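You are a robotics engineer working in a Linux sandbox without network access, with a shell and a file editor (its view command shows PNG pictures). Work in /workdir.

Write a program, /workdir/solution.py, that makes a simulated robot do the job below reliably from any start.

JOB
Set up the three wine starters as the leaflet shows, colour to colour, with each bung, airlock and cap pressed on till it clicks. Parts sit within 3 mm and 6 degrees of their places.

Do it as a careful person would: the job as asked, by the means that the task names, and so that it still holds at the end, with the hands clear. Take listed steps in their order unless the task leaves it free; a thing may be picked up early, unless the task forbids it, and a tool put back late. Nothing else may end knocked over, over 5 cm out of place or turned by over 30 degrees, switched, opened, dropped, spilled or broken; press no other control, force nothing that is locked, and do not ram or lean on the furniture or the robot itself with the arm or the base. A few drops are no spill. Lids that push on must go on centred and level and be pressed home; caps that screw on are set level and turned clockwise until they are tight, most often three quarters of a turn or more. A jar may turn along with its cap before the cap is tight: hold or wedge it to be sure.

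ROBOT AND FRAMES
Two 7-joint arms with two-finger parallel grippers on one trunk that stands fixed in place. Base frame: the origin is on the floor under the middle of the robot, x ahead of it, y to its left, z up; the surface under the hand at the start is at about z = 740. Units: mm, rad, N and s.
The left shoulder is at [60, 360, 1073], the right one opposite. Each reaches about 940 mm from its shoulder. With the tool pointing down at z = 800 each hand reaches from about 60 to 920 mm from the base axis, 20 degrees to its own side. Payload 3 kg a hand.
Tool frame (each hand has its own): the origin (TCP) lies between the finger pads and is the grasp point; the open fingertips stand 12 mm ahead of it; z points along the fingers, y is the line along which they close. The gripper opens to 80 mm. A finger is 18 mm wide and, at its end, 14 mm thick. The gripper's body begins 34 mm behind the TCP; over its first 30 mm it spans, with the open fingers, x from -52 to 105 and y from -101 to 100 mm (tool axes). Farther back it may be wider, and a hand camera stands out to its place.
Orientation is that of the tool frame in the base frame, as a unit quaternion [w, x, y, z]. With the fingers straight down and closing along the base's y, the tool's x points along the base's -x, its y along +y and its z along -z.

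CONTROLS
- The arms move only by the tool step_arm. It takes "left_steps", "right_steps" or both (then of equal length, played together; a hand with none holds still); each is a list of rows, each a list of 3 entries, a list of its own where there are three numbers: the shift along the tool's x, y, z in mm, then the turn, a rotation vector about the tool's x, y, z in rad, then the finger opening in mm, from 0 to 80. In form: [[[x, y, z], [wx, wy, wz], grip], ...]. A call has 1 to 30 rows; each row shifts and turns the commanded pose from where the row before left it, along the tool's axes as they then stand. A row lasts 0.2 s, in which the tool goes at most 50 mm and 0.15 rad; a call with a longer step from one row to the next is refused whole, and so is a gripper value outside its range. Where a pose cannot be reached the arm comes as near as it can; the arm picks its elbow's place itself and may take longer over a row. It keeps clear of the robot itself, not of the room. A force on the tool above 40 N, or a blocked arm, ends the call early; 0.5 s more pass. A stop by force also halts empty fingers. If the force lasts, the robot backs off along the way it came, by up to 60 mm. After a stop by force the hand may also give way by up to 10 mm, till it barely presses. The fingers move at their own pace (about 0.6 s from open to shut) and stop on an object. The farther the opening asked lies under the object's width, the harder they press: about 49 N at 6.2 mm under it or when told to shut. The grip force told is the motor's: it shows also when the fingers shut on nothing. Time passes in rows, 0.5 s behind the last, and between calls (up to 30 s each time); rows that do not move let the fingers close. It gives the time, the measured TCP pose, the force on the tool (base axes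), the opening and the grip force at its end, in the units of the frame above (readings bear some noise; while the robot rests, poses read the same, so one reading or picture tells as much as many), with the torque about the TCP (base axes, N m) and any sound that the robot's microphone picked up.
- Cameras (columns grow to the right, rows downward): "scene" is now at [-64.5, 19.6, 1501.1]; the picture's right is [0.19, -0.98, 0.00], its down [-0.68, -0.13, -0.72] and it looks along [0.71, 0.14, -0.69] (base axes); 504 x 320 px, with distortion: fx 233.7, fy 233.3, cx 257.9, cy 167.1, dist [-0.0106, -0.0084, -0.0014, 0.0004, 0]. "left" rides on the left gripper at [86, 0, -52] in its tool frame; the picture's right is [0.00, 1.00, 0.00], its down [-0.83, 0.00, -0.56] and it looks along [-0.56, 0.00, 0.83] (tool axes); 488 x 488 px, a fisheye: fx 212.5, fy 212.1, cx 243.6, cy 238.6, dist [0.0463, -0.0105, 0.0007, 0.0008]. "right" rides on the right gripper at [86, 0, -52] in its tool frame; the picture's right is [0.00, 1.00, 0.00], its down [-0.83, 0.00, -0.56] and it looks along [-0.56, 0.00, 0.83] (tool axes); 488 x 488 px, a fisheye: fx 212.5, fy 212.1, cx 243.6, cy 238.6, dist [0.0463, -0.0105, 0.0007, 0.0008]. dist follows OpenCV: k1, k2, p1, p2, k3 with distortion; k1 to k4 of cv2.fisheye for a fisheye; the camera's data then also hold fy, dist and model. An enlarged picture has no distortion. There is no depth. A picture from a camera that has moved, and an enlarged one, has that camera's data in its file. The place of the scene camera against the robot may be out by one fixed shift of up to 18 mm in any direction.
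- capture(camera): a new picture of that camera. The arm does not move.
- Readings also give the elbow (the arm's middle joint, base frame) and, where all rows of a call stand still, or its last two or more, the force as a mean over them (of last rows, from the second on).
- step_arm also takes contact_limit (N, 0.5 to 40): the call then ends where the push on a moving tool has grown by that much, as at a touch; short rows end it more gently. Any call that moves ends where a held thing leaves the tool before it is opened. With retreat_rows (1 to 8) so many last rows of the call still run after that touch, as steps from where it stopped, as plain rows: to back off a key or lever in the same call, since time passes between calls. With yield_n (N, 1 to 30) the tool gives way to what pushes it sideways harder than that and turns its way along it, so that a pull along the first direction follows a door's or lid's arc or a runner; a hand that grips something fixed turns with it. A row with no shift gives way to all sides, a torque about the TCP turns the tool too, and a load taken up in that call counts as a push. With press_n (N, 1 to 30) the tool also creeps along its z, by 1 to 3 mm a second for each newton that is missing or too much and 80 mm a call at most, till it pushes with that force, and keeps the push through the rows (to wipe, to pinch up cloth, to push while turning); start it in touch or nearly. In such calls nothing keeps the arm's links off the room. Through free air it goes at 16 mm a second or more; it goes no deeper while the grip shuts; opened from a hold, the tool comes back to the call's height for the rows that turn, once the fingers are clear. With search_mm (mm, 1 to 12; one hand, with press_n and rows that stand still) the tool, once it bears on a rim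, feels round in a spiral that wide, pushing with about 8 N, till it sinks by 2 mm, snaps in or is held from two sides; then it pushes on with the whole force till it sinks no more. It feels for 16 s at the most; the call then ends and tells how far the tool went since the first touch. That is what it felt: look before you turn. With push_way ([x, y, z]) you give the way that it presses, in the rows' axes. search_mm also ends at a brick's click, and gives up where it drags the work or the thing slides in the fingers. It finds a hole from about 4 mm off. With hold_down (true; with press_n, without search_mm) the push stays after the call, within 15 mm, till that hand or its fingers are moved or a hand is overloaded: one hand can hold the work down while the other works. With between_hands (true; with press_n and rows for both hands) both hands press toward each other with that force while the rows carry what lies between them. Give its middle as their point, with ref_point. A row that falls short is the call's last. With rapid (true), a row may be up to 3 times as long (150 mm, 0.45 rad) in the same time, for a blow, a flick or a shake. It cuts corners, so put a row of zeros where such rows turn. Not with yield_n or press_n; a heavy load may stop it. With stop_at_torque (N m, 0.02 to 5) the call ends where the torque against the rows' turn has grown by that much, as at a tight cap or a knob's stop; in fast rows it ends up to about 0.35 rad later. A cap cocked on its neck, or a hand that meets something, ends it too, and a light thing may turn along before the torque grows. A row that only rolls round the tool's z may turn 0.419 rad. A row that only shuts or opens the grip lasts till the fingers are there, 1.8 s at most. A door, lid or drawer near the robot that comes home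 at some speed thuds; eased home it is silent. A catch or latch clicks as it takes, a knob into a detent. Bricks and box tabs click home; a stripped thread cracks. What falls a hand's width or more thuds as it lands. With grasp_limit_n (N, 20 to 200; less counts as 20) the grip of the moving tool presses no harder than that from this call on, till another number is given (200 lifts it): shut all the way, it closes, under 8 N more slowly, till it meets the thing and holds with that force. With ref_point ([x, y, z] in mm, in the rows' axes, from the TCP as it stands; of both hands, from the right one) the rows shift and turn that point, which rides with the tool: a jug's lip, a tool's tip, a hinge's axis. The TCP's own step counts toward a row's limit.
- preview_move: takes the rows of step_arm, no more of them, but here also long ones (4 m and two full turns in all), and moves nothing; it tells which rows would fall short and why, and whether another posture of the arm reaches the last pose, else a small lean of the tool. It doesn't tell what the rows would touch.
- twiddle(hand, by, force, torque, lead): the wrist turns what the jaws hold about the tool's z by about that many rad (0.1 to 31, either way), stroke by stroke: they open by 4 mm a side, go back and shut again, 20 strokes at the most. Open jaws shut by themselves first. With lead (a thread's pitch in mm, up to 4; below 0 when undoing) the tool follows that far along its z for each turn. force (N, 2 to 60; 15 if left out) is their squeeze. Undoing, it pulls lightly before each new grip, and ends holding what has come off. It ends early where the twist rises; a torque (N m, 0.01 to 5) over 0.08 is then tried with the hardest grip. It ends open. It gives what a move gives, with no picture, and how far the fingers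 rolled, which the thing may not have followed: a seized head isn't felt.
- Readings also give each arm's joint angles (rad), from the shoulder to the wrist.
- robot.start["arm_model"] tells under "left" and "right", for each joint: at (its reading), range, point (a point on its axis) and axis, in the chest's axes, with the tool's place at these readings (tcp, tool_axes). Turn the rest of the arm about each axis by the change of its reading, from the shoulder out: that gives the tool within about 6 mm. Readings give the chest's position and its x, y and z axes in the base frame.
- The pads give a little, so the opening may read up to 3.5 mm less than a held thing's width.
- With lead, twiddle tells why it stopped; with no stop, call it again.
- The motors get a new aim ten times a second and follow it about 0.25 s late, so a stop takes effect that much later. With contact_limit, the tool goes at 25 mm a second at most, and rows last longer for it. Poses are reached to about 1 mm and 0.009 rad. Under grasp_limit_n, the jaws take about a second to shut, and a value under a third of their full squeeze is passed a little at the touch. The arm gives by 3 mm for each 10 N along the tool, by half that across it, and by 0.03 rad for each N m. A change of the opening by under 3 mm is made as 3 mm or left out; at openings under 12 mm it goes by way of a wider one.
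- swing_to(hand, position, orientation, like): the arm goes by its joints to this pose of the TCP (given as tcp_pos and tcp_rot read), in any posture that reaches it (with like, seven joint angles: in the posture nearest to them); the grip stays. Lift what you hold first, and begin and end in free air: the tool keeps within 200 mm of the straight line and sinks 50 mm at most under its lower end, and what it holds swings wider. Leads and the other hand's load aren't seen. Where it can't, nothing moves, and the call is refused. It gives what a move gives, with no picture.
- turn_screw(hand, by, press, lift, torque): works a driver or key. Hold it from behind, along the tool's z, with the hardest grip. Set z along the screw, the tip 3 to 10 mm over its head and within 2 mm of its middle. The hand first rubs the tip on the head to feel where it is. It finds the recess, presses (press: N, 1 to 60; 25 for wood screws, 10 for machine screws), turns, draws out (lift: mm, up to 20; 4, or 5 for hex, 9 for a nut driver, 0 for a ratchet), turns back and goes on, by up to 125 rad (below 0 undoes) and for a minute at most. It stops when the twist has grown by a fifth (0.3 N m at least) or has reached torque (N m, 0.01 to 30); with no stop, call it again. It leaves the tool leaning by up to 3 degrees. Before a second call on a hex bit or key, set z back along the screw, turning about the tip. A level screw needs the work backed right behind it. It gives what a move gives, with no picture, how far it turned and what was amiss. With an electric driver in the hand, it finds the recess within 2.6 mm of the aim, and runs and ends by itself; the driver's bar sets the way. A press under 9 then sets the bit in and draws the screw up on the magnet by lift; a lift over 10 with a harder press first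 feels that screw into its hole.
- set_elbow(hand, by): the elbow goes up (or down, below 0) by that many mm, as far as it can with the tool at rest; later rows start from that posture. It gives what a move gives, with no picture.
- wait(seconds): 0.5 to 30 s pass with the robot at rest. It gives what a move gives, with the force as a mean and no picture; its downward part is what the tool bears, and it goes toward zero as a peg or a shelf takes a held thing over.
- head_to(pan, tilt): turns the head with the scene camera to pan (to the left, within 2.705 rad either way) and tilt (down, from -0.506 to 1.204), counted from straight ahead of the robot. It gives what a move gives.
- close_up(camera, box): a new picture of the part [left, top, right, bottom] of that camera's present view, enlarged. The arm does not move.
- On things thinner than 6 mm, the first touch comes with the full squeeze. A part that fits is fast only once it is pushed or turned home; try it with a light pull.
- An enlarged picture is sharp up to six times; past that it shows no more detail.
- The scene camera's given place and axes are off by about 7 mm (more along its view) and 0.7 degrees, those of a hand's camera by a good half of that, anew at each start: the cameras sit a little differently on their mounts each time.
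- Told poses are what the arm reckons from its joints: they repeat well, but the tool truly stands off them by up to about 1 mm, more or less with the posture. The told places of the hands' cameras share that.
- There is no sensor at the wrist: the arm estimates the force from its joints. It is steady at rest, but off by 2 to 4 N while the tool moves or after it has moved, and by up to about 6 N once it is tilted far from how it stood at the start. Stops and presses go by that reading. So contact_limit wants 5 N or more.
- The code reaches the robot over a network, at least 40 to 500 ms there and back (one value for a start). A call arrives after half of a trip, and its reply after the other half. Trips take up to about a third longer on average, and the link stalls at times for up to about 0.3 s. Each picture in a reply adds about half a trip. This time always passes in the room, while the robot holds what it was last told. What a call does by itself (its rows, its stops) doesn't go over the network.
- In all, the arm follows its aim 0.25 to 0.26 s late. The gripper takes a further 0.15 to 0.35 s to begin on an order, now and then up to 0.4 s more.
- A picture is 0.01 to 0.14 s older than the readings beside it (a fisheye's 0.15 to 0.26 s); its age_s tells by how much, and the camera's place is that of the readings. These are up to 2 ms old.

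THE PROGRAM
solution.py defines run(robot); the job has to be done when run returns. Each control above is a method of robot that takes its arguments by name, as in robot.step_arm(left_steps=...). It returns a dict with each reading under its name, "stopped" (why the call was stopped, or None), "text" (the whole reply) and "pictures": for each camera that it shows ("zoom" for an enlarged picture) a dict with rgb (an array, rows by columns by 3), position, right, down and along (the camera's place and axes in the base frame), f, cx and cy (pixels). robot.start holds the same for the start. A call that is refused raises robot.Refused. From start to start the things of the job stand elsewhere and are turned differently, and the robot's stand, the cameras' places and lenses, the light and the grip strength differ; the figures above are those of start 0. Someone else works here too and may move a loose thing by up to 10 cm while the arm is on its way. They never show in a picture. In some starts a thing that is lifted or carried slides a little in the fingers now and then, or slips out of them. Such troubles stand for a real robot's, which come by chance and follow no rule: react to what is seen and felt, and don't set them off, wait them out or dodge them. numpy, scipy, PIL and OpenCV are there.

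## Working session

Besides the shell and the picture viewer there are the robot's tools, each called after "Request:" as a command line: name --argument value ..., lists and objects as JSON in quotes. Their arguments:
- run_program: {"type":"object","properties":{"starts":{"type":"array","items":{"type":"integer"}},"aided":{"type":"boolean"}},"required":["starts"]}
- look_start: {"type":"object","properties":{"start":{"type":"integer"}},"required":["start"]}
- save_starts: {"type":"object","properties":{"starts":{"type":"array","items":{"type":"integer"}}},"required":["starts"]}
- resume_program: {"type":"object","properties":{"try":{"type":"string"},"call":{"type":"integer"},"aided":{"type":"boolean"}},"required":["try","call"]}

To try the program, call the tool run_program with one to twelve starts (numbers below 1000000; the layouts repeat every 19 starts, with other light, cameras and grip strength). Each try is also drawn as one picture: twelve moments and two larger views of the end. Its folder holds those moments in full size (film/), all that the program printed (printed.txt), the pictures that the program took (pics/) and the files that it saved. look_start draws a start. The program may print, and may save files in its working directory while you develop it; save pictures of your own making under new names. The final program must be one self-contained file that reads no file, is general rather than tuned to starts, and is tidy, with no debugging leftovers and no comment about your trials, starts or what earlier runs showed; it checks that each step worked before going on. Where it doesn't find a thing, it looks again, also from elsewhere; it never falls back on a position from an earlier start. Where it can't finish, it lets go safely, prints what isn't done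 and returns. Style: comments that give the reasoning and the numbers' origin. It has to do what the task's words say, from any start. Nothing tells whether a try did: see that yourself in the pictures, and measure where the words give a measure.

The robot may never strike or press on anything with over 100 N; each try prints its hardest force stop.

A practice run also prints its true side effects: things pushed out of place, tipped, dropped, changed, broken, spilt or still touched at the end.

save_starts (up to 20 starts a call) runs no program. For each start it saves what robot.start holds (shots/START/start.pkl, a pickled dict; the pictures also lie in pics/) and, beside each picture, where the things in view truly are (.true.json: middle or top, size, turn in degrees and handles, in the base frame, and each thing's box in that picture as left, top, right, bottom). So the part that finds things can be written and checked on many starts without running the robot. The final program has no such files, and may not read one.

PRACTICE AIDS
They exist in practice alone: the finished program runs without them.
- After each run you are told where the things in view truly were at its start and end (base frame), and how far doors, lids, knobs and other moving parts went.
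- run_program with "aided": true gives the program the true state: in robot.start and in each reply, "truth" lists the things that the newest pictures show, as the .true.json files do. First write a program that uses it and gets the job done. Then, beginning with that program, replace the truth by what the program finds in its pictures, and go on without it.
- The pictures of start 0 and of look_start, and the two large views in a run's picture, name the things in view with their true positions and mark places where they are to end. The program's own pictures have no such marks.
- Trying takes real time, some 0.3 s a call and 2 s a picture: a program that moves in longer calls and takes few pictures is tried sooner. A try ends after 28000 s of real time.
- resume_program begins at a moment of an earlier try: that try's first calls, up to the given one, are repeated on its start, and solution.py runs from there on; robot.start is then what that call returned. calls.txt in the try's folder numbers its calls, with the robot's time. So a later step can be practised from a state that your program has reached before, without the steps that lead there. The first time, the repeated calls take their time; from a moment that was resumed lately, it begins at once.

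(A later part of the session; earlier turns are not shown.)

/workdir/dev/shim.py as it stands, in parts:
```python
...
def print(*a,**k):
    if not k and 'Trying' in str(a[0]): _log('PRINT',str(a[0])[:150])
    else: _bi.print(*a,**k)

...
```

```bash
cd /workdir && cat mk.sh && ls dev src && cat dev/shim.py 2>/dev/null | head -80; cat mkr.py | head -60
```

```text
#!/bin/sh
# mk.sh [dev]
cd /workdir; cat src/a_things.py src/b_vision.py src/c_plan.py src/d_arm.py src/e_job.py > /tmp/sol.py
if [ "$1" = dev ]; then cat dev/shim.py >> /tmp/sol.py; fi
python3 -m pyflakes /tmp/sol.py 2>/dev/null; python3 -c "import ast;ast.parse(open('/tmp/sol.py').read())" && cp /tmp/sol.py solution.py
dev:
L.sh
b2.py
base.py
cov.py
cov2.py
drop.py
e1.py
e2.py
e3.py
e4.py
ed.py
fin.py
io_.py
m1.py
m2.py
m3.py
m4.py
m5.py
pl.py
rc.py
rs.py
shim.py
sv.py
sv2.py
t1.py
t2.py
t_cal.py
t_inv.py
t_j.py
t_l.py
t_m.py
t_p.py
t_p2.py
t_p3.py
t_plan.py
t_plan2.py
t_s.py
t_w.py
tr.sh
unp.py
vis0.py
world.py

src:
a_things.py
b_vision.py
c_plan.py
d_arm.py
e_job.py


# ---- dev shim
import pickle as _pk, time as _tm, traceback as _tb
_NAMES={'red':'damson','yellow':'elderflower','blue':'bilberry'}
class _Proxy:
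    def __init__(s,robot):
        s.__dict__.update(_r=robot,truth={},n=0,t=0.0,last=None,joints={},pics=0,f=open('log.txt','w'))
        s._take(robot.start)
    def _take(s,r):
        for t in r.get('truth') or []: s.truth[t['name']]=dict(t,n=s.n)
        s.joints.update({h:r[h+'_joint angles'] for h in('left','right') if h+'_joint angles' in r})
        s.__dict__.update(t=r.get('time',s.t),last=r)
    def __getattr__(s,k):
        a=getattr(s._r,k)
        if k in('start','Refused'): return a
        def call(**kw):
            before=s.joints.get(kw.get('hand'))
            r=a(**kw); s.__dict__['n']+=1; s.__dict__['pics']+=k in('capture','close_up'); s._take(r)
            if k=='swing_to': _log('   swing',kw['hand'],'from',before,'to',r[kw['hand']+'_joint angles'])
            if r.get('stopped') or r.get('heard'):
                side='left' if 'left_steps' in kw else 'right'
                _log(f"   [{k} lim={kw.get('contact_limit')}] stop={str(r.get('stopped')).split('): ')[-1][:44]} heard={r.get('heard')} F={r.get(side+'_wrist_force')} z={r.get(side+'_tcp_pos',[0,0,0])[2]} w={r.get(side+'_grip_width')}")
            return r
        return call
_P=None
def _log(*a):
    print(f'{_P.n:4d} {_P.t:6.1f}',*a,file=_P.f,flush=True)
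def _true(part):
    for n,t in _P.truth.items():
        w=n.split()
        if w[-1]==part.kind.name and (part.colour is None or w[0] in (part.colour,_NAMES[part.colour])): return t
def _err(part):
    t=_true(part)
    est=f'{part.middle.round(1)} lean {np.degrees(part.lean):.1f}'
    if not t: return est
    return f"{est} err {(part.middle-t['centre']).round(1)} tilt {t['tilt']} age {_P.n-t['n']}"
def _state(job):
    return dict(n=_P.n,parts={(k.name,c):(b.p.copy(),b.R.copy()) for (k,c),b in job.parts.items()},home=[(b.kind.name,b.colour) for b in job.home],
        lost=[(b.kind.name,b.colour) for b in job.lost],block=job.block and (job.block.p.copy(),job.block.yaw),
        boxes=[b and (b.middle,b.half,b.R) for b in (job.drainer,job.leaflet)],table=None if job.table is None else np.packbits(job.table),
        arms=[dict(gain=a.gain,mount=a.mount,busy=a.busy,opening=a.opening,width=a.width) for a in job.arms])
_S=[]
def _wrap(cls,name,after=None,before=None):
    f=getattr(cls,name)
    def g(self,*a,**k):
        if before: before(self,*a)
        t=_tm.process_time()
        try: r=f(self,*a,**k)
        except Trouble as e:
            _log(name,'TROUBLE',e)
            if 'get there' in str(e): _log('   ',{k:v for k,v in _P.last.items() if any(w in k for w in('tcp','joint','elbow'))},[l[-170:] for l in _P.last['text'].splitlines() if 'out of reach' in l])
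            raise
        if after: after(self,r,_tm.process_time()-t,*a)
        return r
    setattr(cls,name,g)
def _snap(job,what):
    _S.append(dict(_state(job),what=what)); _pk.dump(_S,open('states.pkl','wb'))
def _a_survey(job,r,dt):
    _log('survey cpu',round(dt),'block',job.block.p.round(1),round(np.degrees(job.block.yaw),1),[a.mount.round(3).tolist() for a in job.arms])
    for b in job.parts.values(): _log('  ',b,_err(b))
    _snap(job,'survey')
_wrap(Job,'survey',_a_survey)
def _lp(j,m,dt,p,*a):
    if isinstance(m,Push): _log('plan PUSH',p,round(m.cost,2),*([m.arm.side,m.start.round(),m.end.round(),m.R[:,2].round(2)] if m.arm else []),'cpu',round(dt,1)); _snap(j,'plan push')
    elif m is not None: _log('plan',m.part or p,'aside' if a else '',round(m.cost,2),*([m.arm.side,'slant',round(np.degrees(np.arctan2(-m.grip.turn[0,2],-m.grip.turn[2,2]))),'h',round(m.grip.height,1),'w',m.grip.width,'spins',np.degrees([m.take_spin,m.put_spin]).round(),'to',m.place.p.round(),round(m.place.lean,2)] if m.arm else []),'cpu',round(dt,1)); _snap(j,'plan '+str(p))
_wrap(Job,'move_home',_lp); _wrap(Job,'move_aside',_lp)
_wrap(Job,'locate',lambda j,r,dt,p:(_log('located',p,_err(p),'cpu',round(dt)),_snap(j,'located')))
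def _inhand(a,p):
    t=_true(p); return (np.array(t['centre'])-a.p)@a.R if t else np.zeros(3)
def _rel(j,p,m,h):
    a=m.arm; t=_true(p); u=j.stack(p)[-1]; tu=_true(u) if u.kind not in(RING,POCKET) else None
    out=f" slid(tool) {(_inhand(a,p)-_P.h0).round(1)}"
    if h and t and tu:
        ah=unit(at_height(-a.R[:,0],0)); e=(p.middle-t['centre'])-(u.middle-tu['centre']); out+=f' REL ahead {e@ah:.1f} across {e@a.R[:,1]:.1f}'
    return out
_wrap(Job,'take',lambda j,r,dt,p,m:(_P.__dict__.update(h0=_inhand(m.arm,p)),_log('taken',_err(p),'w',m.arm.width),_snap(j,'taken')))
_wrap(Job,'aim',lambda j,r,dt,p,m,*o:(_log('aimed',_err(p),_rel(j,p,m,True)),_snap(j,'aimed')))
_wrap(Job,'lower_into',lambda j,r,dt,a,p,pl:_log('lowered',r,_err(p),'over',round(p.p[2]-pl.p[2],1)))
_wrap(Job,'press',lambda j,r,dt,a,*x:_log('pressed',r,_err(a.load[0]) if a.load else None))
# mkr.py run what_substring [extra.py]: builds a solution that resumes from a saved state; prints the call number
import sys,pickle,base64,subprocess,zlib
run,what=sys.argv[1:3]
S=pickle.load(open(f'runs/{run}/states.pkl','rb'))
st=S[int(what)] if what.lstrip('-').isdigit() else next(s for s in S if what in s['what'])
subprocess.run(['./mk.sh','dev'])
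body=open(sys.argv[3]).read() if len(sys.argv)>3 else ''
open('solution.py','a').write(f'''
import base64 as _b64, zlib as _zl
_ST=_pk.loads(_zl.decompress(_b64.b64decode({base64.b64encode(zlib.compress(pickle.dumps(st)))!r})))
_init=Job.__init__
def _init2(job,robot):
    start0=_pk.loads(_zl.decompress(_b64.b64decode({base64.b64encode(zlib.compress(pickle.dumps({k:v for k,v in pickle.load(open("shots/0/start.pkl","rb")).items() if k=="arm_model"})))!r})))
    st=robot._r.start; st.setdefault('arm_model',start0['arm_model'])
    st['pictures']=dict(st.get('pictures') or {{}})
    for side in ('left','right'): st['pictures'][side]=robot.capture(camera=side)['pictures'][side]
    _init(job,robot); _restore(job,_ST); _P.__dict__['verbose']=True; _snap(job,'resumed')
Job.__init__=_init2
Job.survey=lambda job:None
'''+body)
print('resume at call',st['n'],st['what'])
```

```bash
cd /workdir && cat src/d_arm.py
```

```text
# ----------------------------------------------------------------------------- moving an arm

class Arm:
    """One arm with its gripper and its camera."""
    STEP, TURN = 48.0, 0.14      # a little under what one row may do
    TOUCH = 6.0                  # N; the force reading strays by up to 4 N while the arm moves

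    def __init__(self, robot, side):
        self.robot, self.side = robot, side
        self.linkage = Linkage(robot.start, side)
        self.busy, self.load, self.opening, self.clicked = False, None, 80.0, False
        self.note(robot.start)
        self.gain, self.mount = np.ones(3), np.zeros(6)
        picture = robot.start["pictures"][side]
        eye, axes = camera_pose(picture)
        self.camera = (eye - self.p) @ self.R, self.R.T @ axes      # in the tool frame
        self.gain = white_balance(self.view(picture))

    def note(self, reply):
        """Takes the readings from a reply."""
        w, x, y, z = reply[f"{self.side}_tcp_rot"]
        self.is_at(np.array(reply[f"{self.side}_tcp_pos"], float), Rotation.from_quat([x, y, z, w]).as_matrix())
        self.width, self.joints = reply[f"{self.side}_grip_width"], reply[f"{self.side}_joint angles"]
        self.clicked |= any(word in str(reply.get("heard")) for word in ("snap", "click"))
        return reply

    def is_at(self, p, R):
        self.p, self.R = p, R
        if self.load:
            part, offset, turn = self.load
            part.p, part.R = p + R @ offset, R @ turn

    def hold(self, part):
        """From now on the part moves with the hand, as it lies to it now."""
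        if part.kind is BUNG:      # its rubber is squashed between the pads, which give 1 mm
            ahead = unit(np.cross(self.R[:, 1], part.axis))
            part.R = np.array([ahead, np.cross(part.axis, ahead), part.axis]).T
            part.stretch[1] = (self.width + 1) / (2 * BUNG.radius)
        self.load = part, (part.p - self.p) @ self.R, self.R.T @ part.R

    def view(self, picture):
        """Makes a view of a new picture, which also tells where the hand has come to rest."""
        eye, axes = camera_pose(picture)
        R = axes @ self.camera[1].T
        self.is_at(eye - R @ self.camera[0], R)
        return View(picture, self.gain, self.mount, (self.p, self.R), self.width)

    def look(self):
        return self.view(self.robot.capture(camera=self.side)["pictures"][self.side])

    def look_closely(self, wide, points):
        """An enlarged picture of the points, chosen in the wide view. It is sharp up to six times."""
        pixels = wide.project(points)
        half = np.clip(np.ptp(pixels, axis=0).max() * 0.6 + 8, wide.shape[0] / 12, wide.shape[0] / 2 - 1)
        middle = np.clip((pixels.min(0) + pixels.max(0)) / 2, half, wide.shape - half)
        box = [int(v) for v in (*(middle - half), *(middle + half))]
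        return self.view(self.robot.close_up(camera=self.side, box=box)["pictures"]["zoom"])

    def way(self, start, end, step):
        """Poses from start to end, a row apart and eased at both ends, so that no corner is cut.

        The tool turns about the vertical the way that the last joint allows and tilts evenly;
        what is upright in the fingers at both ends stays so.
        """
        yaws = [self.linkage.yaw(*pose) for pose in (start, end)]
        tilts = [rotvec(tool_axes(yaw).T @ R) for yaw, (_, R) in zip(yaws, (start, end))]
        size = max(norm(end[0] - start[0]) / step, (abs(yaws[1] - yaws[0]) + norm(tilts[1] - tilts[0])) / self.TURN)
        count = 1 if size < 0.3 else int(np.ceil(size)) + 2
        shares = np.cumsum([min(k + 1, count - k, 3) for k in range(count)])
        shares = shares / shares[-1]
        places, yaws, tilts = (a + np.multiply.outer(shares, b - a) for a, b in ((start[0], end[0]), yaws, tilts))
        return places, tool_axes(yaws) @ rot(tilts)

    def rows(self, poses, step):
        rows, (p, R) = [], (self.p, self.R)
        for pose in poses:
            for next_p, next_R in zip(*self.way((p, R), pose, step)):
                rows.append([((next_p - p) @ R).tolist(), rotvec(R.T @ next_R).tolist(), self.opening])
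                p, R = next_p, next_R
        return rows

    def play(self, rows, **options):
        """Plays rows till one of them is stopped or falls short; gives the reason for a stop."""
        for first in range(0, len(rows), 30):
            reply = self.note(self.robot.step_arm(**{f"{self.side}_steps": rows[first:first + 30]}, **options))
            if reply["stopped"] or "out of reach" in reply["text"]:
                break
        return reply["stopped"]

    def still(self):
        return [[0, 0, 0], [0, 0, 0], self.opening]

    def go(self, *poses):
        """Through free air. A last row at rest lets the hand settle, since pictures are a little old."""
        stopped, (p, R) = self.play(self.rows(poses, self.STEP) + [self.still()]), poses[-1]
        if stopped or norm(self.p - p) > 10 or norm(rotvec(self.R.T @ R)) > 0.1:
            raise Trouble(f"the {self.side} hand did not get there: {stopped or 'out of reach'}")

    def rise(self, by):
        self.go((self.p + by * UP, self.R))

    def feel(self, p, R, limit=TOUCH, step=4.0):
        """Goes slowly to a pose, but stops where the push has grown by limit, and then eases off by itself."""
        self.play(self.rows([(p, R)], step), contact_limit=limit)

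    def lower(self, p, R):
        """Feels its way down to a pose and tells whether it got there. One stop may be the reading's doing."""
        for _ in range(2):
            self.feel(p, R)
            if self.p[2] - p[2] < 1.5:
                return True
        return False

    def set_fingers(self, opening):
        self.opening = float(opening)
        self.play([self.still()])

    def grips(self, grip):
        """Whether the shut fingers stand as far apart as the grip is wide. The pads give 3 mm, a rubber bung 9."""
        return 0.7 * grip.width - 2.5 < self.width < grip.width + 3

    def let_go(self, opening):
        if self.load:
            self.load[0].stretch[:] = 1
        self.load = None
        self.set_fingers(opening)

    def pose_for(self, place):
        """The pose that brings the load to a place, with the least turn."""
        part = self.load[0]
        turn = rot(unit(np.cross(part.axis, place.axis)) * np.arccos(np.clip(part.axis @ place.axis, -1, 1)))
        return place.p + turn @ (self.p - part.p), turn @ self.R

    def straighten(self, relief):
        """The arm lets its elbow drift aside, till the first joint may end at its stop. This swings it back up.

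        The tool strays meanwhile and may sink by 50 mm, so it first rises that far over the leaflet, the highest thing.
        """
        high = at_height(self.p, max(self.p[2], TABLE + LEAFLET_LENGTH + 50))
        usual = self.linkage.solve(np.array([self.p, high]), np.array([self.R, self.R]))[0]
        drift = np.abs(usual[0] - self.joints).max()
        if drift > 0.8 and self.linkage.strain(high[None], self.R[None], relief) < np.inf:
            with suppress(Trouble, self.robot.Refused):      # the drifted posture will most likely do as well
                self.go((high, self.R))
                x, y, z, w = Rotation.from_matrix(self.R).as_quat().tolist()
                self.note(self.robot.swing_to(hand=self.side, position=self.p.tolist(), orientation=[w, x, y, z],
                                              like=usual[1].tolist()))

    def raised(self, poses, relief, highest):
        """A route, raised till the hand and its load pass 20 mm over things; and how much of it is out of reach."""
        load = (self.load[0].skin() - self.p) @ self.R if self.load else np.zeros((1, 3))
        points = [HAND_POINTS, finger_points(max(self.opening, self.width)), load]
        legs = [(poses[0][0][None], poses[0][1][None])] + [self.way(a, b, 15.0) for a, b in zip(poses, poses[1:])]
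        places, turns = (np.concatenate(column) for column in zip(*legs))
        points = carried(np.vstack(points), places * [1, 1, 0], turns)
        z = (np.maximum(relief.height(points, 15), highest) + 20 - points[..., 2]).max()
        z = max(z, highest + 20 + norm(load).max())      # the load may swing down in the fingers
        places[:, 2] = np.maximum(places[:, 2], z)
        misses = np.isinf(self.linkage.strain(places, turns, relief)).sum()
        return misses, [(at_height(p, max(p[2], z)), R) for p, R in poses]

    def travel(self, p, R, things):
        """Up, across and down to a pose, above all parts and whatever else is there.

        A tilted hand swings its wrist out as it turns. Where the arm cannot follow, it turns upright and nearer.
        """
        relief = Relief(things)
        highest = max([TABLE + BOTTLE.height] + [t.skin()[:, 2].max() for t in things if isinstance(t, Body)])
        self.straighten(relief)
        start, end, shoulder = (self.p, self.R), (p, R), at_height(self.linkage.shoulder, TABLE)
        routes = [self.raised([start, end], relief, highest)]
        if routes[0][0]:
            untilted = [tool_axes(self.linkage.yaw(*pose)) for pose in (start, end)]
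            outward = unit(at_height((self.p + p) / 2 - shoulder, 0))
            for spot in (shoulder + reach * way for reach in (560, 450) for way in (outward, np.eye(3)[0])):
                routes.append(self.raised([start, *((spot, axes) for axes in untilted), end], relief, highest))
        self.go(*min(routes, key=lambda route: route[0])[1])
        if not self.load:
            self.straighten(relief)
        self.go(end)
```

```bash
cd /workdir && sed -n 1,400p src/e_job.py
```

```text
# ----------------------------------------------------------------------------- the job

class Job:
    HOVER = 45.0                      # over a part, to look at it before taking it
    PRESSES = (24.0, 30.0, 35.0)      # N, tried in turn; the arm itself gives up at 40
    TRIES = 10                        # moves for one part, detours and mishaps included

    def __init__(self, robot):
        self.robot = robot
        self.arms = [Arm(robot, side) for side in ("left", "right")]
        self.parts = {}               # by kind and colour, each where it was last seen
        self.home, self.lost = [], set()      # parts that are in place, and parts that have to be looked for
        self.block = self.drainer = self.leaflet = self.table = None

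    def things(self, *but):
        things = [*self.block.things(), self.drainer, self.leaflet, *self.parts.values()] if self.block else []
        return [thing for thing in things if thing is not None and thing not in but]

    def ground(self):
        return Relief([self.block.plate, self.drainer])

    def stack(self, part):
        """What carries the part when it is home, from the block upward."""
        if part.kind is THERMOMETER:
            return [self.block.pocket]
        return [self.block.rings[part.colour]] + [self.parts[k, part.colour] for k in STACK[:STACK.index(part.kind)]]

    def goal(self, part):
        return Body(part.kind, part.colour, at_height(self.stack(part)[-1].p, TABLE + part.kind.seat))

    # ------------------------------------------------------------------------- the two arms

    def park(self, arm):
        """High and out at its own side, where the other arm does not come."""
        arm.travel(np.array([400, arm.linkage.side * 500, 1080]), tool_axes(0), self.things())
        arm.busy = False

    def use(self, arm):
        for other in self.arms:
            if other.busy and other is not arm:
                self.park(other)
        arm.busy = True

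    # ------------------------------------------------------------------------- finding things

    def tour(self, places):
        """Views by each arm from (x, y to its own side, yaw), from higher than anything on the table."""
        views = {arm: [] for arm in self.arms}
        for arm in self.arms:
            self.use(arm)
            for x, y, yaw in places:
                side = arm.linkage.side
                arm.travel(np.array([x, side * y, 1080]), tool_axes(side * yaw), self.things())
                views[arm].append(arm.look())
        return views

    def calibrate(self, arm, block):
        """Finds how the camera sits on the hand, from views of the rings at three yaws and two heights.

        The hand stays over the bottles, which are 120 high, and short of where the leaflet can be.
        """
        side, shoulder = arm.linkage.side, at_height(arm.linkage.shoulder, 0)
        reach = np.array([np.clip(block.p[0], 400, 620), block.p[1], 0]) - shoulder
        over = shoulder + reach * min(1, 680 / norm(reach))
        self.use(arm)
        views = []
        for p, yaw in (((680, side * 250, 1080), -2.0), (over + 1010 * UP, -2.6), (over + 940 * UP, -1.0),
                       (over + 1010 * UP, 0.6)):
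            arm.go((np.array(p, float), tool_axes(side * yaw)))
            views.append(arm.look())
        share, _, arm.mount = fit_block(block, views, [], calibrate=True)
        if share < 0.5:
            raise Trouble("the rings of the warming block do not show clearly")
        return views

    def survey(self):
        """Calibrates both cameras and finds everything; where something is missing, it looks again from elsewhere."""
        views = {arm: [arm.view(self.robot.start["pictures"][arm.side])] for arm in self.arms}
        for arm in self.arms:
            arm.go((at_height(arm.p, 1080), arm.R))
            self.park(arm)
            views[arm].append(arm.look())
        for places in ([(500, 150, 0.0)], [(650, 0, -1.5), (400, 300, -1.5)], None):
            block = find_block(sum(views.values(), []))
            if block or not places:
                break
            views = self.tour(places)
        if not block:
            raise Trouble("the warming block was not found")
        for arm in self.arms:
            views[arm] += self.calibrate(arm, block)
            for view in views[arm]:
                view.remount(arm.mount)
        views = sum(views.values(), [])
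        for places in ([(600, 400, 0.0), (650, 50, 0.0)], [(400, 100, -1.5), (700, 450, -2.5)], None):
            try:
                return self.take_stock(block, views)
            except Trouble:
                if not places:
                    raise
                views += sum(self.tour(places).values(), [])

    def take_stock(self, block, views):
        """The plainest parts come first, so that their colour is not taken for that of a fainter one."""
        parts, scene = [], block.things()
        for kind, least in ((BUNG, 0.55), (CAP, 0.6), (BOTTLE, 0.25)):
            for colour in COLOURS:
                found = candidates(Body(kind, colour, (0, 0, TABLE + kind.found_at)), views, scene + parts)
                if not found or found[0][0] < least:
                    raise Trouble(f"the {colour} {kind.name} was not found")
                fit_resting(found[0][1], views, scene + parts)
                parts.append(found[0][1])
        airlocks = find_airlocks(parts[:3], views, scene + parts)
        if not airlocks:
            raise Trouble("the airlocks were not found")
        drainer = draining_block(parts[:3], airlocks)
        parts += airlocks
        card = find_leaflet(views, scene + parts + [drainer], beyond=block.p[0])
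        if not card:
            raise Trouble("the leaflet was not found")
        self.block, self.drainer, self.leaflet = block, drainer, card
        self.parts = {(part.kind, part.colour): part for part in parts}
        self.table = find_table(views, self.things())
        # From afar the thermometer is only a hint. It is looked at closely when its turn comes.
        thermometer = Body(THERMOMETER, None, (0, 0, 0), frame(0.0, np.pi))
        spot = likeliest_spot(thermometer, views, self.things(), self.ground(), self.table, [])
        thermometer.p = spot + THERMOMETER.height * UP
        self.parts[THERMOMETER, None] = thermometer
        self.lost.add(thermometer)

    def look_at(self, part, spot, spread, wide, close):
        """Adds two wide views and two close ones of all that the part may cover, within spread of a spot."""
        arm, poses = plan_views(self.arms, spot, Relief(self.things(part)), close)
        half = part.size + spread
        for pose in poses:
            with suppress(Trouble):      # the other views may do
                self.use(arm)
                arm.travel(*pose, self.things())
                wide.append(arm.look())
                close.append(arm.look_closely(wide[-1], Box(spot + 20 * UP, (half, half, 20)).skin(200)))

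    def locate(self, part):
        """Finds a part anew: where it last was, then at the likeliest spots round there, then all over the table.

        What seems to be the part is looked at from two more sides, and has to fit all four views.
        """
        scene, ground, spot, tried, wide = self.things(part), self.ground(), part.point(part.kind.bulk), [], []
        for attempt in range(8):
            close = []
            for spread in (25, 0):
                tried.append(at_height(spot, ground.height(spot, 1)))
                self.look_at(part, tried[-1], spread, wide, close)
                body = recognise(part, tried[-1], close, scene, ground) if close else None
                if not body:
                    break
                spot, part.p, part.R = body.point(part.kind.bulk), body.p, body.R
            else:
                self.lost.remove(part)
                return
            if attempt == 3 or not wide:
                wide += sum(self.tour([(450, 400, 0.0), (700, 350, -2.0), (600, 0, -1.0)]).values(), [])
            spot = likeliest_spot(part, wide, scene, ground, self.table, tried)
        raise Trouble(f"the {part} was not found again")

    def find_block_again(self, view):
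        """Measures the block in a view, since the told poses stray by a millimetre from one posture to the next."""
        rings = self.block.rings.values()
        if sum(len(outline(ring, view, self.things(ring))[0]) for ring in rings) < 50:      # too little of it shows
            return
        if fit_block(self.block, [view], self.things(), shift=5.0)[0] < 0.4:
            block = find_block([view])
            if block:
                self.block.place(block.p, block.yaw)
            if fit_block(self.block, [view], self.things(*self.home))[0] < 0.3:
                raise Trouble("the warming block does not show where it was")
        for part in self.home:
            part.p = at_height(self.stack(part)[0].p, part.p[2])

    # ------------------------------------------------------------------------- taking a part

    def confirm(self, arm, part, within, views):
        """Measures a resting part with one more view, in which it has to show within so many mm of its place."""
        if part.is_fallen_bottle:      # its glossy label only mirrors at so flat an angle; the grip's width has to tell
            return
        scene, seen = self.things(part), part.copy()
        views.append(arm.look_closely(arm.look(), part.skin()))
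        fit_resting(seen, views[-1:], scene, rise=1.5)      # the camera's height is no surer than that
        if is_gone(seen, views[-1:], scene) or norm(seen.middle - part.middle) > within:
            self.lost.add(part)
            raise Trouble(f"the {part} is not where it was")
        fit_resting(part, views, scene)

    def take(self, part, move):
        """Looks at the part from above it and again between the open fingers, as someone may move it till then."""
        arm, views = move.arm, []
        self.use(arm)
        arm.opening = move.grip.width + SPARE
        p, R = move.grip.pose(part, move.take_spin)
        arm.travel(p + self.HOVER * UP, R, self.things())
        self.confirm(arm, part, 8, views)
        p, R = move.grip.pose(part, move.take_spin)
        arm.go((at_height(p, arm.p[2]), R))
        if not arm.lower(p, R):
            self.lost.add(part)
            raise Trouble(f"the fingers met something on their way to the {part}")
        self.confirm(arm, part, 6, views)
        arm.set_fingers(0)
        if not arm.grips(move.grip):
            raise Trouble(f"the fingers closed to {arm.width} mm on the {part}")
        across = arm.R[:, 1]      # the pads centre it
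        part.p = part.p - across * (across @ (part.point(move.grip.height) - arm.p))
        arm.hold(part)

    # ------------------------------------------------------------------------- setting it down

    def aim(self, part, move, offset):
        """Looks at the part in the fingers, where it may have slid, and at its place; brings it straight over that."""
        arm, scene, under = move.arm, self.things(part), self.stack(part)[-2:]
        for _ in range(3):
            if not arm.grips(move.grip):
                raise Trouble(f"the {part} has slipped out")
            arm.hold(part)
            wide = arm.look()
            close = [arm.look_closely(wide, np.vstack([part.skin(), under[-1].skin()]))]
            fit_held(part, close, scene, arm.p, arm.R[:, 1])
            # The thin bands of a dark label give weak edges, so a part's colour may vouch for it too.
            if is_gone(part, close, scene) and not (part.colour and agreement(part, close, scene) > 0.25):
                raise Trouble(f"the {part} does not show in the fingers")
            arm.hold(part)
            self.find_block_again(wide)
            if part.kind is not BOTTLE:
                fit(under, close, self.things(), (1.5, 1.5, 0), reaches=(3, 2, 1.2))
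            move.place = self.goal(part)
            move.place.p += offset * unit(at_height(part.middle - wide.eye, 0))
            p, R = arm.pose_for(move.place)
            p = p + self.lift(part) * UP
            small = norm(p - arm.p) < 4 and norm(rotvec(arm.R.T @ R)) < 0.05
            arm.go((p, R))
            if small:
                return

    @staticmethod
    def lift(part):
        """How far over its place a part is held for aiming; the airlock would hide the bung's hole from nearer."""
        return part.kind.entry + (30 if part.kind is AIRLOCK else 20)

    def lower_into(self, arm, part, place):
        """Down till it touches. Tells whether that is at its place or, for a part still to be pressed, half way in."""
        p, R = arm.pose_for(place)
        for limit in (arm.TOUCH, arm.TOUCH, 10.0):
            arm.feel(p - 5 * UP, R, limit)
            if part.p[2] - place.p[2] < (part.kind.entry / 2 if part.kind in CLICKING else 5):
                return True
        return False

    def press(self, arm):
        """Pushes down, harder each time, till a click is heard. The arm gives 0.7 mm for each newton."""
        for force in self.PRESSES:
            if not arm.clicked:
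                arm.feel(arm.p - (0.75 * force + 4) * UP, arm.R, force, step=2.0)
        return arm.clicked

    def release(self, part, move, place):
        move.arm.let_go(move.grip.width + SPARE)
        part.p, part.R = place.p.copy(), place.R
        move.arm.rise(self.HOVER)

    def stand_up(self, bottle, move):
        """Turns a fallen bottle upright, high over its ring, and gives the pose that takes it home from there.

        Held level by the neck, it may swing far in the fingers. So the neck is first raised with the foot
        still on the table, and the swing is looked at before the bottle comes down between the others.
        """
        arm, scene = move.arm, self.things(bottle)
        foot, turns = bottle.p - BOTTLE.radius * UP, rot(np.outer((0.27, 0.53, 0.8), unit(np.cross(bottle.axis, UP))))
        places, axes = foot + turns @ (arm.p - foot), turns @ arm.R
        if np.isfinite(arm.linkage.cost(places, axes, np.full(3, arm.width), Relief(scene))).all():
            arm.go(*zip(places, axes))
        p, R = move.grip.pose(move.place, move.put_spin)
        arm.travel(at_height(p, Linkage.HIGH), R, scene)
        find_swing(bottle, arm.look(), scene, arm.p, arm.R[:, 1])
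        arm.hold(bottle)
        return arm.pose_for(move.place)

    def put_home(self, part, move):
        arm = move.arm
        p, R = self.stand_up(part, move) if part.is_fallen_bottle else move.grip.pose(move.place, move.put_spin)
        arm.travel(p + self.lift(part) * UP, R, self.things(part))
        for offset in (0, 2, -2, 4, -4):     # along the camera's sight, which it judges least well
            self.aim(part, move, offset)
            arm.clicked = False
            if self.lower_into(arm, part, move.place) and (part.kind not in CLICKING or self.press(arm)):
                break
            arm.rise(move.place.p[2] + self.lift(part) - part.p[2])
        else:
            raise Trouble(f"the {part} did not go into its place")
        self.release(part, move, move.place)
        self.confirm(arm, part, 5, [])
        self.home.append(part)

    def put_down(self, part, move, place, spin):
        """Sets the part down elsewhere than at home. It has to be found anew, since it may roll as it is let go."""
        arm = move.arm
        p, R = move.grip.pose(place, spin)
        arm.travel(p + (part.kind.height + 15) * UP, R, self.things(part))      # it may have swung down in the fingers
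        self.lower_into(arm, part, place)
        self.release(part, move, place)
        self.lost.add(part)

    def push(self, push):
        arm = push.arm
        self.use(arm)
        self.lost.add(push.part)
        arm.opening = 0.0
        arm.travel(push.start + self.HOVER * UP, push.R, self.things())
        if arm.lower(push.start, push.R):
            arm.feel(push.end, push.R, 10.0)
        arm.linkage.shunned.append((push.start, push.R))      # should it not have helped
        arm.rise(self.HOVER)
        arm.set_fingers(80)

    def recover(self, part, move, origin):
        """Frees the hand after a mishap: a part still held goes back where it came from."""
        arm = move.arm
        if arm.load and arm.grips(move.grip):
            self.put_down(part, move, origin, move.take_spin)
        elif arm.load or arm.opening == 0:
            arm.let_go(move.grip.width + SPARE)
            part.p, part.R = at_height(part.p, TABLE), np.eye(3)
            self.lost.add(part)

    # ------------------------------------------------------------------------- the steps

    def around_goal(self, part):
        return Relief(self.things(part, *self.stack(part)[1:]))

    def direct_move(self, part):
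        now = Relief(self.things(part))
        return cheapest_moves(self.arms, [part], [self.goal(part)], now, self.around_goal(part))[0]

    def detour(self, part, arrivals=()):
        now, later = Relief(self.things(part)), Relief([*self.things(part), *arrivals])
        return cheapest_detour(self.arms, part, self.goal(part), now, later, self.around_goal(part), self.table)

    def move_home(self, part):
        """The move to its place, or None once it is there.

        Where no one grip serves well at both ends it is a detour. Where none serves at all it is a
        neighbour's detour or, for a part that cannot topple and stands in no hole, a push into the open.
        """
        if part in self.home:
            return None
        move = self.direct_move(part)
        if move.cost > 5:
            move = min(move, self.detour(part))
        if not move.arm:
            clearing = Box(at_height(part.middle, TABLE), (100, 100, 1))
            move = min((self.detour(other, [clearing]) for other in self.in_the_way(part)), default=move)
        if not move.arm and (part.lean > 0.2 or part.kind is CAP):
            move = cheapest_push(self.arms, part, self.things(part))
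        return move

    def in_the_way(self, part):
        """As few waiting parts as have to go, if their going lets a grip reach the part."""
        def is_free(without):
            return taking_cost(self.arms, part, Relief(self.things(part, *without))) < np.inf

        near = [other for other in self.waiting(*STEPS) if other is not part and norm(other.middle - part.middle) < 250]
        if not is_free(near):
            return []
        for other in sorted(near, key=lambda other: -norm(other.middle - part.middle)):
            if is_free(set(near) - {other}):
                near.remove(other)
        return near

    def move_aside(self, part, coming):
        """A detour for a part that would be hard to reach once the coming ones are home; None if it needs none."""
        others, arrivals = self.things(*self.waiting(part.kind)), [self.goal(other) for other in coming]
        before, after = (taking_cost(self.arms, part, Relief(things)) for things in (others, others + arrivals))
        return self.detour(part, arrivals) if after > before + 4 else None

    def make(self, part, move):
        """Makes one move. After a mishap the hand is freed, and the pose at which it came is shunned."""
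        origin = None
        try:
            self.take(part, move)
            origin = part.copy()
            if norm(move.place.p - self.goal(part).p) < 1:
                self.put_home(part, move)
            else:
                self.put_down(part, move, move.place, move.put_spin)
        except Trouble as trouble:
            print(f"Trying again: {trouble}.")
            move.arm.linkage.shunned.append((move.arm.p, move.arm.R))
            self.recover(part, move, origin)

    def handle(self, part, next_move):
        """Makes the moves that next_move() asks for, till it asks for none."""
        for arm in self.arms:
            arm.linkage.shunned.clear()
```

```bash
cd /workdir && sed -n 400,520p src/e_job.py; sed -n 80,140p dev/shim.py; cp solution.py /tmp/final_040.py
cat > dev/thin.py <<'E'


# ---- dev: log of stops only
import traceback as _tb
class _Thin:
    def __init__(s,r): s.__dict__.update(_r=r,n=0,f=open('log.txt','w'))
    def __getattr__(s,k):
        a=getattr(s._r,k)
        if k in('start','Refused'): return a
        def call(**kw):
            r=a(**kw); s.__dict__['n']+=1
            if r.get('stopped') or r.get('heard'):
                side=kw.get('hand') or ('left' if 'left_steps' in kw else 'right')
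                who='>'.join(f.name for f in _tb.extract_stack()[-7:-1])
                print(s.n,r.get('time'),k,who,'lim',kw.get('contact_limit'),'|',r.get('stopped'),'|',r.get('heard'),r.get(side+'_wrist_force'),r.get(side+'_tcp_pos'),r.get(side+'_grip_width'),file=s.f,flush=True)
            return r
        return call
_run=run
def run(robot): _run(_Thin(robot))
E
cat /tmp/final_040.py dev/thin.py > solution.py
```

```text
            arm.linkage.shunned.clear()
        for _ in range(self.TRIES):
            if part in self.lost:
                self.locate(part)
            move = next_move()
            if move is None:
                return
            if not move.arm:
                raise Trouble(f"no grip reaches the {part}")
            if move.part in self.lost:
                self.locate(move.part)
            elif isinstance(move, Push):
                self.push(move)
            else:
                self.make(move.part, move)
        raise Trouble(f"the {part} could not be put in place")

    def waiting(self, *kinds):
        return [part for kind in kinds for part in self.parts.values() if part.kind is kind and part not in self.home]

    def step(self, kind):
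        """Within a step the order is free. The easiest part goes first; one that fails is tried again at the end."""
        put_off = []
        while self.waiting(kind):
            part = min(self.waiting(kind), key=lambda part: (part in put_off, self.direct_move(part).cost))
            try:
                self.handle(part, lambda: self.move_home(part))
            except Trouble as trouble:
                if part in put_off or any(arm.load for arm in self.arms):
                    raise
                print(f"Put off: {trouble}.")
                put_off.append(part)

    def do(self):
        """The leaflet's steps in their order. Before each, later parts are moved out of its way."""
        self.survey()
        for number, kind in enumerate(STEPS):
            for part in self.waiting(*STEPS[number + 1:]):
                with suppress(Trouble):      # it is tried again in its own step
                    self.handle(part, lambda: self.move_aside(part, self.waiting(kind)))
            self.step(kind)

    def finish(self):
        """Takes the hands clear; what one of them still holds is first set down where it is."""
        for arm in self.arms:
            if arm.load:
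                arm.feel(arm.p - (arm.load[0].skin()[:, 2].min() - TABLE) * UP, arm.R)
                arm.let_go(arm.width + SPARE)
            if arm.busy:
                self.park(arm)


def run(robot):
    job = Job(robot)
    try:
        job.do()
        print("The three starters and the thermometer are set up.")
    except (Trouble, robot.Refused) as trouble:
        print(f"Stopped: {trouble}.")
        print("Not done:", ", ".join(map(str, job.waiting(*STEPS))) or "everything")
    try:
        job.finish()
    except (Trouble, robot.Refused) as trouble:
        print(f"The hands could not be parked: {trouble}.")
_wrap(Job,'press',lambda j,r,dt,a,*x:_log('pressed',r,_err(a.load[0]) if a.load else None))
for _n in('put_home','put_down'): _wrap(Job,_n,lambda j,r,dt,p,*a:(_log('put',_err(p)),_snap(j,'put')))
_fit,_is,_fb,_vi=fit,presence,fit_block,View.__init__
_C=[]
def _vinit(v,pic,gain,mount,pose,opening):
    _vi(v,pic,gain,mount,pose,opening); v.tag=dict(k=_P.pics,gain=np.array(gain),mount=np.array(mount),opening=opening)
View.__init__=_vinit
def _d(t):
    return (t.kind.name,t.colour,t.p.copy(),t.R.copy(),t.stretch.copy()) if isinstance(t,Body) else (t.middle,t.half,t.R)
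def _rec(what,bodies,views,scene,**k):
    import inspect
    _C.append(dict(what=what,n=_P.n,by=[f.function for f in inspect.stack()[2:5]],bodies=[_d(b) for b in bodies],views=[v.tag for v in views],scene=[_d(t) for t in scene],truth=_true(bodies[0]),**k))
def fit(bodies,views,scene,*a,**k):
    old=bodies[0].copy()
    import inspect
    if inspect.stack()[2].function=='recognise': return _fit(bodies,views,scene,*a,**k)
    if _P.verbose: _rec('fit',bodies,views,scene,a=a,k=k)
    r=_fit(bodies,views,scene,*a,**k)
    if _P.verbose: _log('    fit',bodies[-1],np.round(r,2),'moved',(bodies[0].middle-old.middle).round(1),round(np.degrees(norm(bodies[0].axis-old.axis)),1))
    return r
def fit_block(block,*a,**k):
    old=block.p.copy(); r=_fb(block,*a,**k); _log('    fit_block',round(r[0],2),r[1],'moved',(block.p-old).round(1)); return r
def presence(body,views,scene):
    import inspect
    m=_is(body,views,scene)
    if inspect.stack()[1].function=='certainty': return m
    _rec('is',[body],views,scene); _pk.dump(_C,open('cases.pkl','wb'))
    t=_true(body); near=bool(t and _P.n-t['n']<2 and norm(body.middle-t['centre'])<7)
    _log('    is_there',body,round(m,2),'WRONG' if t and (m>0.2)!=near and body.kind is not THERMOMETER else ''); return m
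def _restore(job,st):
    kinds={k.name:k for k in (*STACK,THERMOMETER)}
    job.parts={(kinds[k],c):Body(kinds[k],c,*v) for (k,c),v in st['parts'].items()}
    job.home=[job.parts[kinds[k],c] for k,c in st['home']]; job.lost={job.parts[kinds[k],c] for k,c in st['lost']}
    job.block=WarmingBlock(*st['block']); job.drainer,job.leaflet=[Box(*b) for b in st['boxes']]
    sh=table_grid(CELL).shape[:2]; job.table=_unp(st['table'])
    for a,d in zip(job.arms,st['arms']): a.__dict__.update(d)
_rc=recognise
def recognise(part,spot,views,scene,ground):
    b=_rc(part,spot,views,scene,ground)
    _rec('is',[b or part],views,scene,spot=spot.copy()); _C[-1]['by']=['recognise']; _pk.dump(_C,open('cases.pkl','wb'))
    _log('  recognise at',spot.round(),len(views),(round(float(certainty(b,views,scene)),2),_err(b)) if b else ('none',(_true(part) or {}).get('centre')))
    return b
_run=run
def run(robot):
    global _P
    _P=_Proxy(robot); _P.__dict__['verbose']=False
    _wrap(Job,'survey',lambda *a:_P.__dict__.update(verbose=True))
    try: _run(_P)
    except Exception:
        _log(_tb.format_exc()); print(_tb.format_exc()[-700:])
import builtins as _bi
def print(*a,**k):
    if not k and 'Trying' in str(a[0]): _log('PRINT',str(a[0])[:150])
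    else: _bi.print(*a,**k)

def _unp(bits):
    sh=table_grid(CELL).shape[:2]; n=len(bits)*8//sh[1]; t=np.unpackbits(bits)[:n*sh[1]].reshape(n,sh[1])>0
    if n<sh[0]:
        t=np.vstack([np.zeros((sh[0]-n,sh[1]),bool),t]); t[15:36]=t[36]
    return t
```

Request:
run_program --starts '[63]'

```text
start 63: the program ran to its end; ended at 811 s after 452 calls; force stops 0; side effects: none; picture: runs/041_start63/film.png
truly, at the start (base frame, mm): bottle warming block middle [595.0, 72.0, 770.0], turned -8.0 degrees; damson starter bottle middle [482.0, 475.0, 800.0], turned 178.0 degrees; elderflower starter bottle middle [463.0, 332.0, 800.0], turned -7.0 degrees; bilberry starter bottle middle [786.0, 304.0, 800.0], turned 157.0 degrees; dial thermometer middle [785.0, -247.0, 758.0], turned 65.0 degrees; red bung middle [656.0, -173.0, 779.0], turned -70.0 degrees; red airlock middle [691.0, -105.0, 799.0], turned -70.0 degrees; red airlock cap middle [455.0, 222.0, 748.0], turned -11.0 degrees; yellow bung middle [621.0, -75.0, 779.0], turned -70.0 degrees; yellow airlock middle [708.0, -154.0, 799.0], turned -70.0 degrees; yellow airlock cap middle [601.0, 507.0, 748.0], turned 175.0 degrees; blue bung middle [638.0, -124.0, 779.0], turned -70.0 degrees; blue airlock middle [674.0, -56.0, 799.0], turned -70.0 degrees; blue airlock cap middle [565.0, 221.0, 748.0], turned 179.0 degrees; draining block middle [673.0, -139.0, 760.0], turned -70.0 degrees
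truly, at the end (base frame, mm): bottle warming block middle [595.0, 72.0, 770.0], turned -8.0 degrees; damson starter bottle middle [491.0, 85.0, 824.0], turned -172.0 degrees; elderflower starter bottle middle [576.0, 74.0, 824.0], turned 24.0 degrees; bilberry starter bottle middle [660.0, 63.0, 824.0], turned 157.0 degrees; dial thermometer middle [718.0, 40.0, 790.0], turned -24.0 degrees; red bung middle [491.0, 85.0, 884.0], turned 72.0 degrees; red airlock middle [491.0, 85.0, 916.0], turned 48.0 degrees; red airlock cap middle [491.0, 85.0, 952.0], turned -60.0 degrees; yellow bung middle [576.0, 74.0, 884.0], turned -19.0 degrees; yellow airlock middle [576.0, 74.0, 916.0], turned 48.0 degrees; yellow airlock cap middle [576.0, 74.0, 952.0], turned 176.0 degrees; blue bung middle [660.0, 63.0, 884.0], turned 89.0 degrees; blue airlock middle [660.0, 63.0, 916.0], turned -121.0 degrees; blue airlock cap middle [660.0, 63.0, 952.0], turned -180.0 degrees
Trying again: the right hand did not get there: stopped in row 5 (right hand): the held thing left the tool; the commanded pose is now the measured one.
Trying again: the right hand did not get there: stopped in row 5 (right hand): the held thing left the tool; the commanded pose is now the measured one.
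The three starters and the thermometer are set up.
```

```bash
cd /workdir && grep -v "lim 6.0" runs/041_start63/log.txt | cut -c1-260 | head -50; echo; awk 'NR>260{printf "%s:%s:%s ",$1,$2,substr($4,1,2)}' runs/040_start63/calls.txt; echo
cat > solution.py <<'E'
def run(robot):
    s = robot.start
    print({k: v for k, v in s.items() if k in ("time", "stopped", "heard") or "force" in k or "tcp_pos" in k})
    print(str(s.get("text"))[:400])
E
```

```text
119 207.8 step_arm handle>make>put_home>press>feel>play lim 24.0 | stopped in row 9 (left hand): the force on the tool changed by as much as was asked; the commanded pose now lies on the row's line, as far along as the tool got | snap [2.3, 2.5, 2.6] [578.3, 7
141 244.5 step_arm handle>make>put_home>press>feel>play lim 24.0 | stopped in row 9 (right hand): the force on the tool changed by as much as was asked; the commanded pose now lies on the row's line, as far along as the tool got | None [1.9, 1.5, 1.2] [492.2, 
142 247.2 step_arm handle>make>put_home>press>feel>play lim 30.0 | stopped in row 10 (right hand): the force on the tool changed by as much as was asked; the commanded pose now lies on the row's line, as far along as the tool got | snap [3.3, 1.7, -0.1] [492.7
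163 278.4 step_arm handle>make>put_home>press>feel>play lim 24.0 | stopped in row 10 (right hand): the force on the tool changed by as much as was asked; the commanded pose now lies on the row's line, as far along as the tool got | snap [1.2, 1.4, 1.1] [661.1,
185 314.3 step_arm handle>make>put_home>press>feel>play lim 24.0 | stopped in row 9 (right hand): the force on the tool changed by as much as was asked; the commanded pose now lies on the row's line, as far along as the tool got | snap [1.0, -0.4, 0.0] [577.0,
205 345.0 step_arm handle>make>put_home>press>feel>play lim 24.0 | stopped in row 9 (right hand): the force on the tool changed by as much as was asked; the commanded pose now lies on the row's line, as far along as the tool got | None [-0.5, 1.3, 1.6] [492.1,
206 347.8 step_arm handle>make>put_home>press>feel>play lim 30.0 | stopped in row 11 (right hand): the force on the tool changed by as much as was asked; the commanded pose now lies on the row's line, as far along as the tool got | snap [0.3, 1.7, 0.6] [491.9,
226 378.6 step_arm handle>make>put_home>press>feel>play lim 24.0 | stopped in row 11 (right hand): the force on the tool changed by as much as was asked; the commanded pose now lies on the row's line, as far along as the tool got | snap [0.0, 0.3, 2.2] [659.2,
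246 406.8 step_arm handle>make>put_home>press>feel>play lim 24.0 | stopped in row 10 (right hand): the force on the tool changed by as much as was asked; the commanded pose now lies on the row's line, as far along as the tool got | snap [1.5, -0.7, -1.0] [491.
268 443.2 step_arm handle>make>put_home>press>feel>play lim 24.0 | stopped in row 9 (left hand): the force on the tool changed by as much as was asked; the commanded pose now lies on the row's line, as far along as the tool got | snap [0.9, 1.9, 2.8] [577.6, 7
289 470.9 step_arm handle>make>put_home>press>feel>play lim 24.0 | stopped in row 11 (left hand): the force on the tool changed by as much as was asked; the commanded pose now lies on the row's line, as far along as the tool got | snap [1.5, 1.4, 2.7] [662.9, 
337 568.2 step_arm handle>make>put_home>travel>go>play lim None | stopped in row 5 (right hand): the held thing left the tool; the commanded pose is now the measured one | None [0.0, 1.1, -1.3] [709.8, -426.8, 933.3] 0.0
375 651.2 step_arm handle>make>put_down>travel>go>play lim None | stopped in row 5 (right hand): the held thing left the tool; the commanded pose is now the measured one | None [0.2, 1.6, -1.1] [707.2, -449.6, 898.3] 0.0

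261:432.0:st 262:432.0:ca 263:432.2:cl 264:433.4:st 265:436.2:st 266:438.6:st 267:439.6:st 268:441.0:st 269:441.0:ca 270:441.2:cl 271:444.5:st 272:446.7:st 273:446.7:ca 274:446.9:cl 275:453.7:st 276:456.3:st 277:458.1:st 278:458.2:ca 279:458.3:cl 280:465.0:st 281:466.7:st 282:466.8:ca 283:466.9:cl 284:472.8:st 285:474.6:st 286:474.7:ca 287:474.8:cl 288:478.5:st 289:480.3:st 290:480.4:ca 291:480.5:cl 292:490.0:st 293:492.2:st 294:492.3:ca 295:492.4:cl 296:493.5:st 297:496.9:st 298:496.9:ca 299:497.1:cl 300:498.9:st 301:502.3:st 302:503.3:st 303:503.3:ca 304:503.5:cl 305:504.7:st 306:507.7:st 307:510.2:st 308:511.2:st 309:512.6:st 310:512.7:ca 311:512.8:cl 312:522.3:st 313:523.3:st 314:526.7:st 315:528.7:st 316:528.8:ca 317:529.1:cl 318:530.2:st 319:533.5:st 320:533.6:ca 321:533.8:cl 322:535.5:st 323:542.0:st 324:544.1:st 325:548.5:st 326:549.7:st 327:551.1:st 328:554.7:st 329:556.4:st 330:556.5:ca 331:556.6:cl 332:563.3:st 333:565.1:st 334:565.2:ca 335:565.3:cl 336:573.8:st 337:576.5:st 338:578.3:st 339:578.4:ca 340:578.5:cl 341:585.2:st 342:586.0:st 343:587.8:st 344:587.8:ca 345:588.0:cl 346:597.0:st 347:599.0:st 348:599.1:ca 349:599.2:cl 350:600.3:st 351:603.7:st 352:603.8:ca 353:603.9:cl 354:605.2:st 355:611.8:st 356:615.6:st 357:617.5:st 358:617.6:ca 359:617.7:cl 360:619.3:st 361:623.3:st 362:624.9:st 363:626.3:st 364:626.4:ca 365:626.5:cl 366:632.8:st 367:633.8:st 
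```

Request:
resume_program --try "040_start63" --call 204

```text
start 63: the program ran to its end; ended at 344 s after 0 calls; force stops 1, the hardest at 40 N; side effects: ys lock red is still touched; picture: runs/042_start63/film.png
truly, at the start (base frame, mm): bottle warming block middle [595.0, 72.0, 770.0], turned -8.0 degrees; damson starter bottle middle [482.0, 475.0, 800.0], turned 178.0 degrees; elderflower starter bottle middle [463.0, 332.0, 800.0], turned -7.0 degrees; bilberry starter bottle middle [786.0, 304.0, 800.0], turned 157.0 degrees; dial thermometer middle [785.0, -247.0, 758.0], turned 65.0 degrees; red bung middle [656.0, -173.0, 779.0], turned -70.0 degrees; red airlock middle [691.0, -105.0, 799.0], turned -70.0 degrees; red airlock cap middle [455.0, 222.0, 748.0], turned -11.0 degrees; yellow bung middle [621.0, -75.0, 779.0], turned -70.0 degrees; yellow airlock middle [708.0, -154.0, 799.0], turned -70.0 degrees; yellow airlock cap middle [601.0, 507.0, 748.0], turned 175.0 degrees; blue bung middle [638.0, -124.0, 779.0], turned -70.0 degrees; blue airlock middle [674.0, -56.0, 799.0], turned -70.0 degrees; blue airlock cap middle [565.0, 221.0, 748.0], turned 179.0 degrees; draining block middle [673.0, -139.0, 760.0], turned -70.0 degrees
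truly, at the end (base frame, mm): bottle warming block middle [595.0, 72.0, 770.0], turned -8.0 degrees; damson starter bottle middle [492.0, 85.0, 824.0], turned -172.0 degrees; elderflower starter bottle middle [576.0, 74.0, 824.0], turned 23.0 degrees; bilberry starter bottle middle [660.0, 63.0, 824.0], turned 157.0 degrees; dial thermometer middle [785.0, -247.0, 758.0], turned 65.0 degrees; red bung middle [492.0, 85.0, 884.0], turned 72.0 degrees; red airlock middle [492.0, 85.0, 916.0], turned 49.0 degrees; red airlock cap middle [455.0, 222.0, 748.0], turned -11.0 degrees; yellow bung middle [576.0, 74.0, 884.0], turned -18.0 degrees; yellow airlock middle [576.0, 74.0, 916.0], turned 50.0 degrees; yellow airlock cap middle [601.0, 507.0, 748.0], turned 175.0 degrees; blue bung middle [660.0, 63.0, 884.0], turned 90.0 degrees; blue airlock middle [674.0, -56.0, 799.0], turned -70.0 degrees; blue airlock cap middle [565.0, 221.0, 748.0], turned 179.0 degrees; draining block middle [674.0, -139.0, 760.0], turned -70.0 degrees
{'stopped': "stopped in row 11 (right hand): the force on the tool changed by as much as was asked; the commanded pose now lies on the row's line, as far along as the tool got", 'time': 343.8, 'left_tcp_pos': [400.5, 500.1, 1080.1], 'left_wrist_force': [1.1, 0.7, 2.5], 'left_grip_force': 0.1, 'right_tcp_pos': [492.6, 85.6, 938.8], 'right_wrist_force': [0.9, 2.1, -0.3], 'right_grip_force': 39.6, 'heard': 'snap'}
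time: 343.8
left_tcp_pos: [400.5, 500.1, 1080.1]
left_tcp_rot: [0.001, -0.001, 1.0, 0.001]
left_wrist_force: [1.1, 0.7, 2.5]
left_torque: [-0.09, 0.14, -0.39]
left_grip_width: 46.4
left_grip_force: 0.1
left_joint angles: [-0.072, -0.595, -0.29, 2.597, -0.18, 1.124, -0.234]
left_elbow: [-53.0, 375.0, 1378.7]
right_tcp_pos: [492.6, 85.6, 938.8]
right_tcp_rot: [0.024, 0.962, 0.257, -0.086]
right_wris
```

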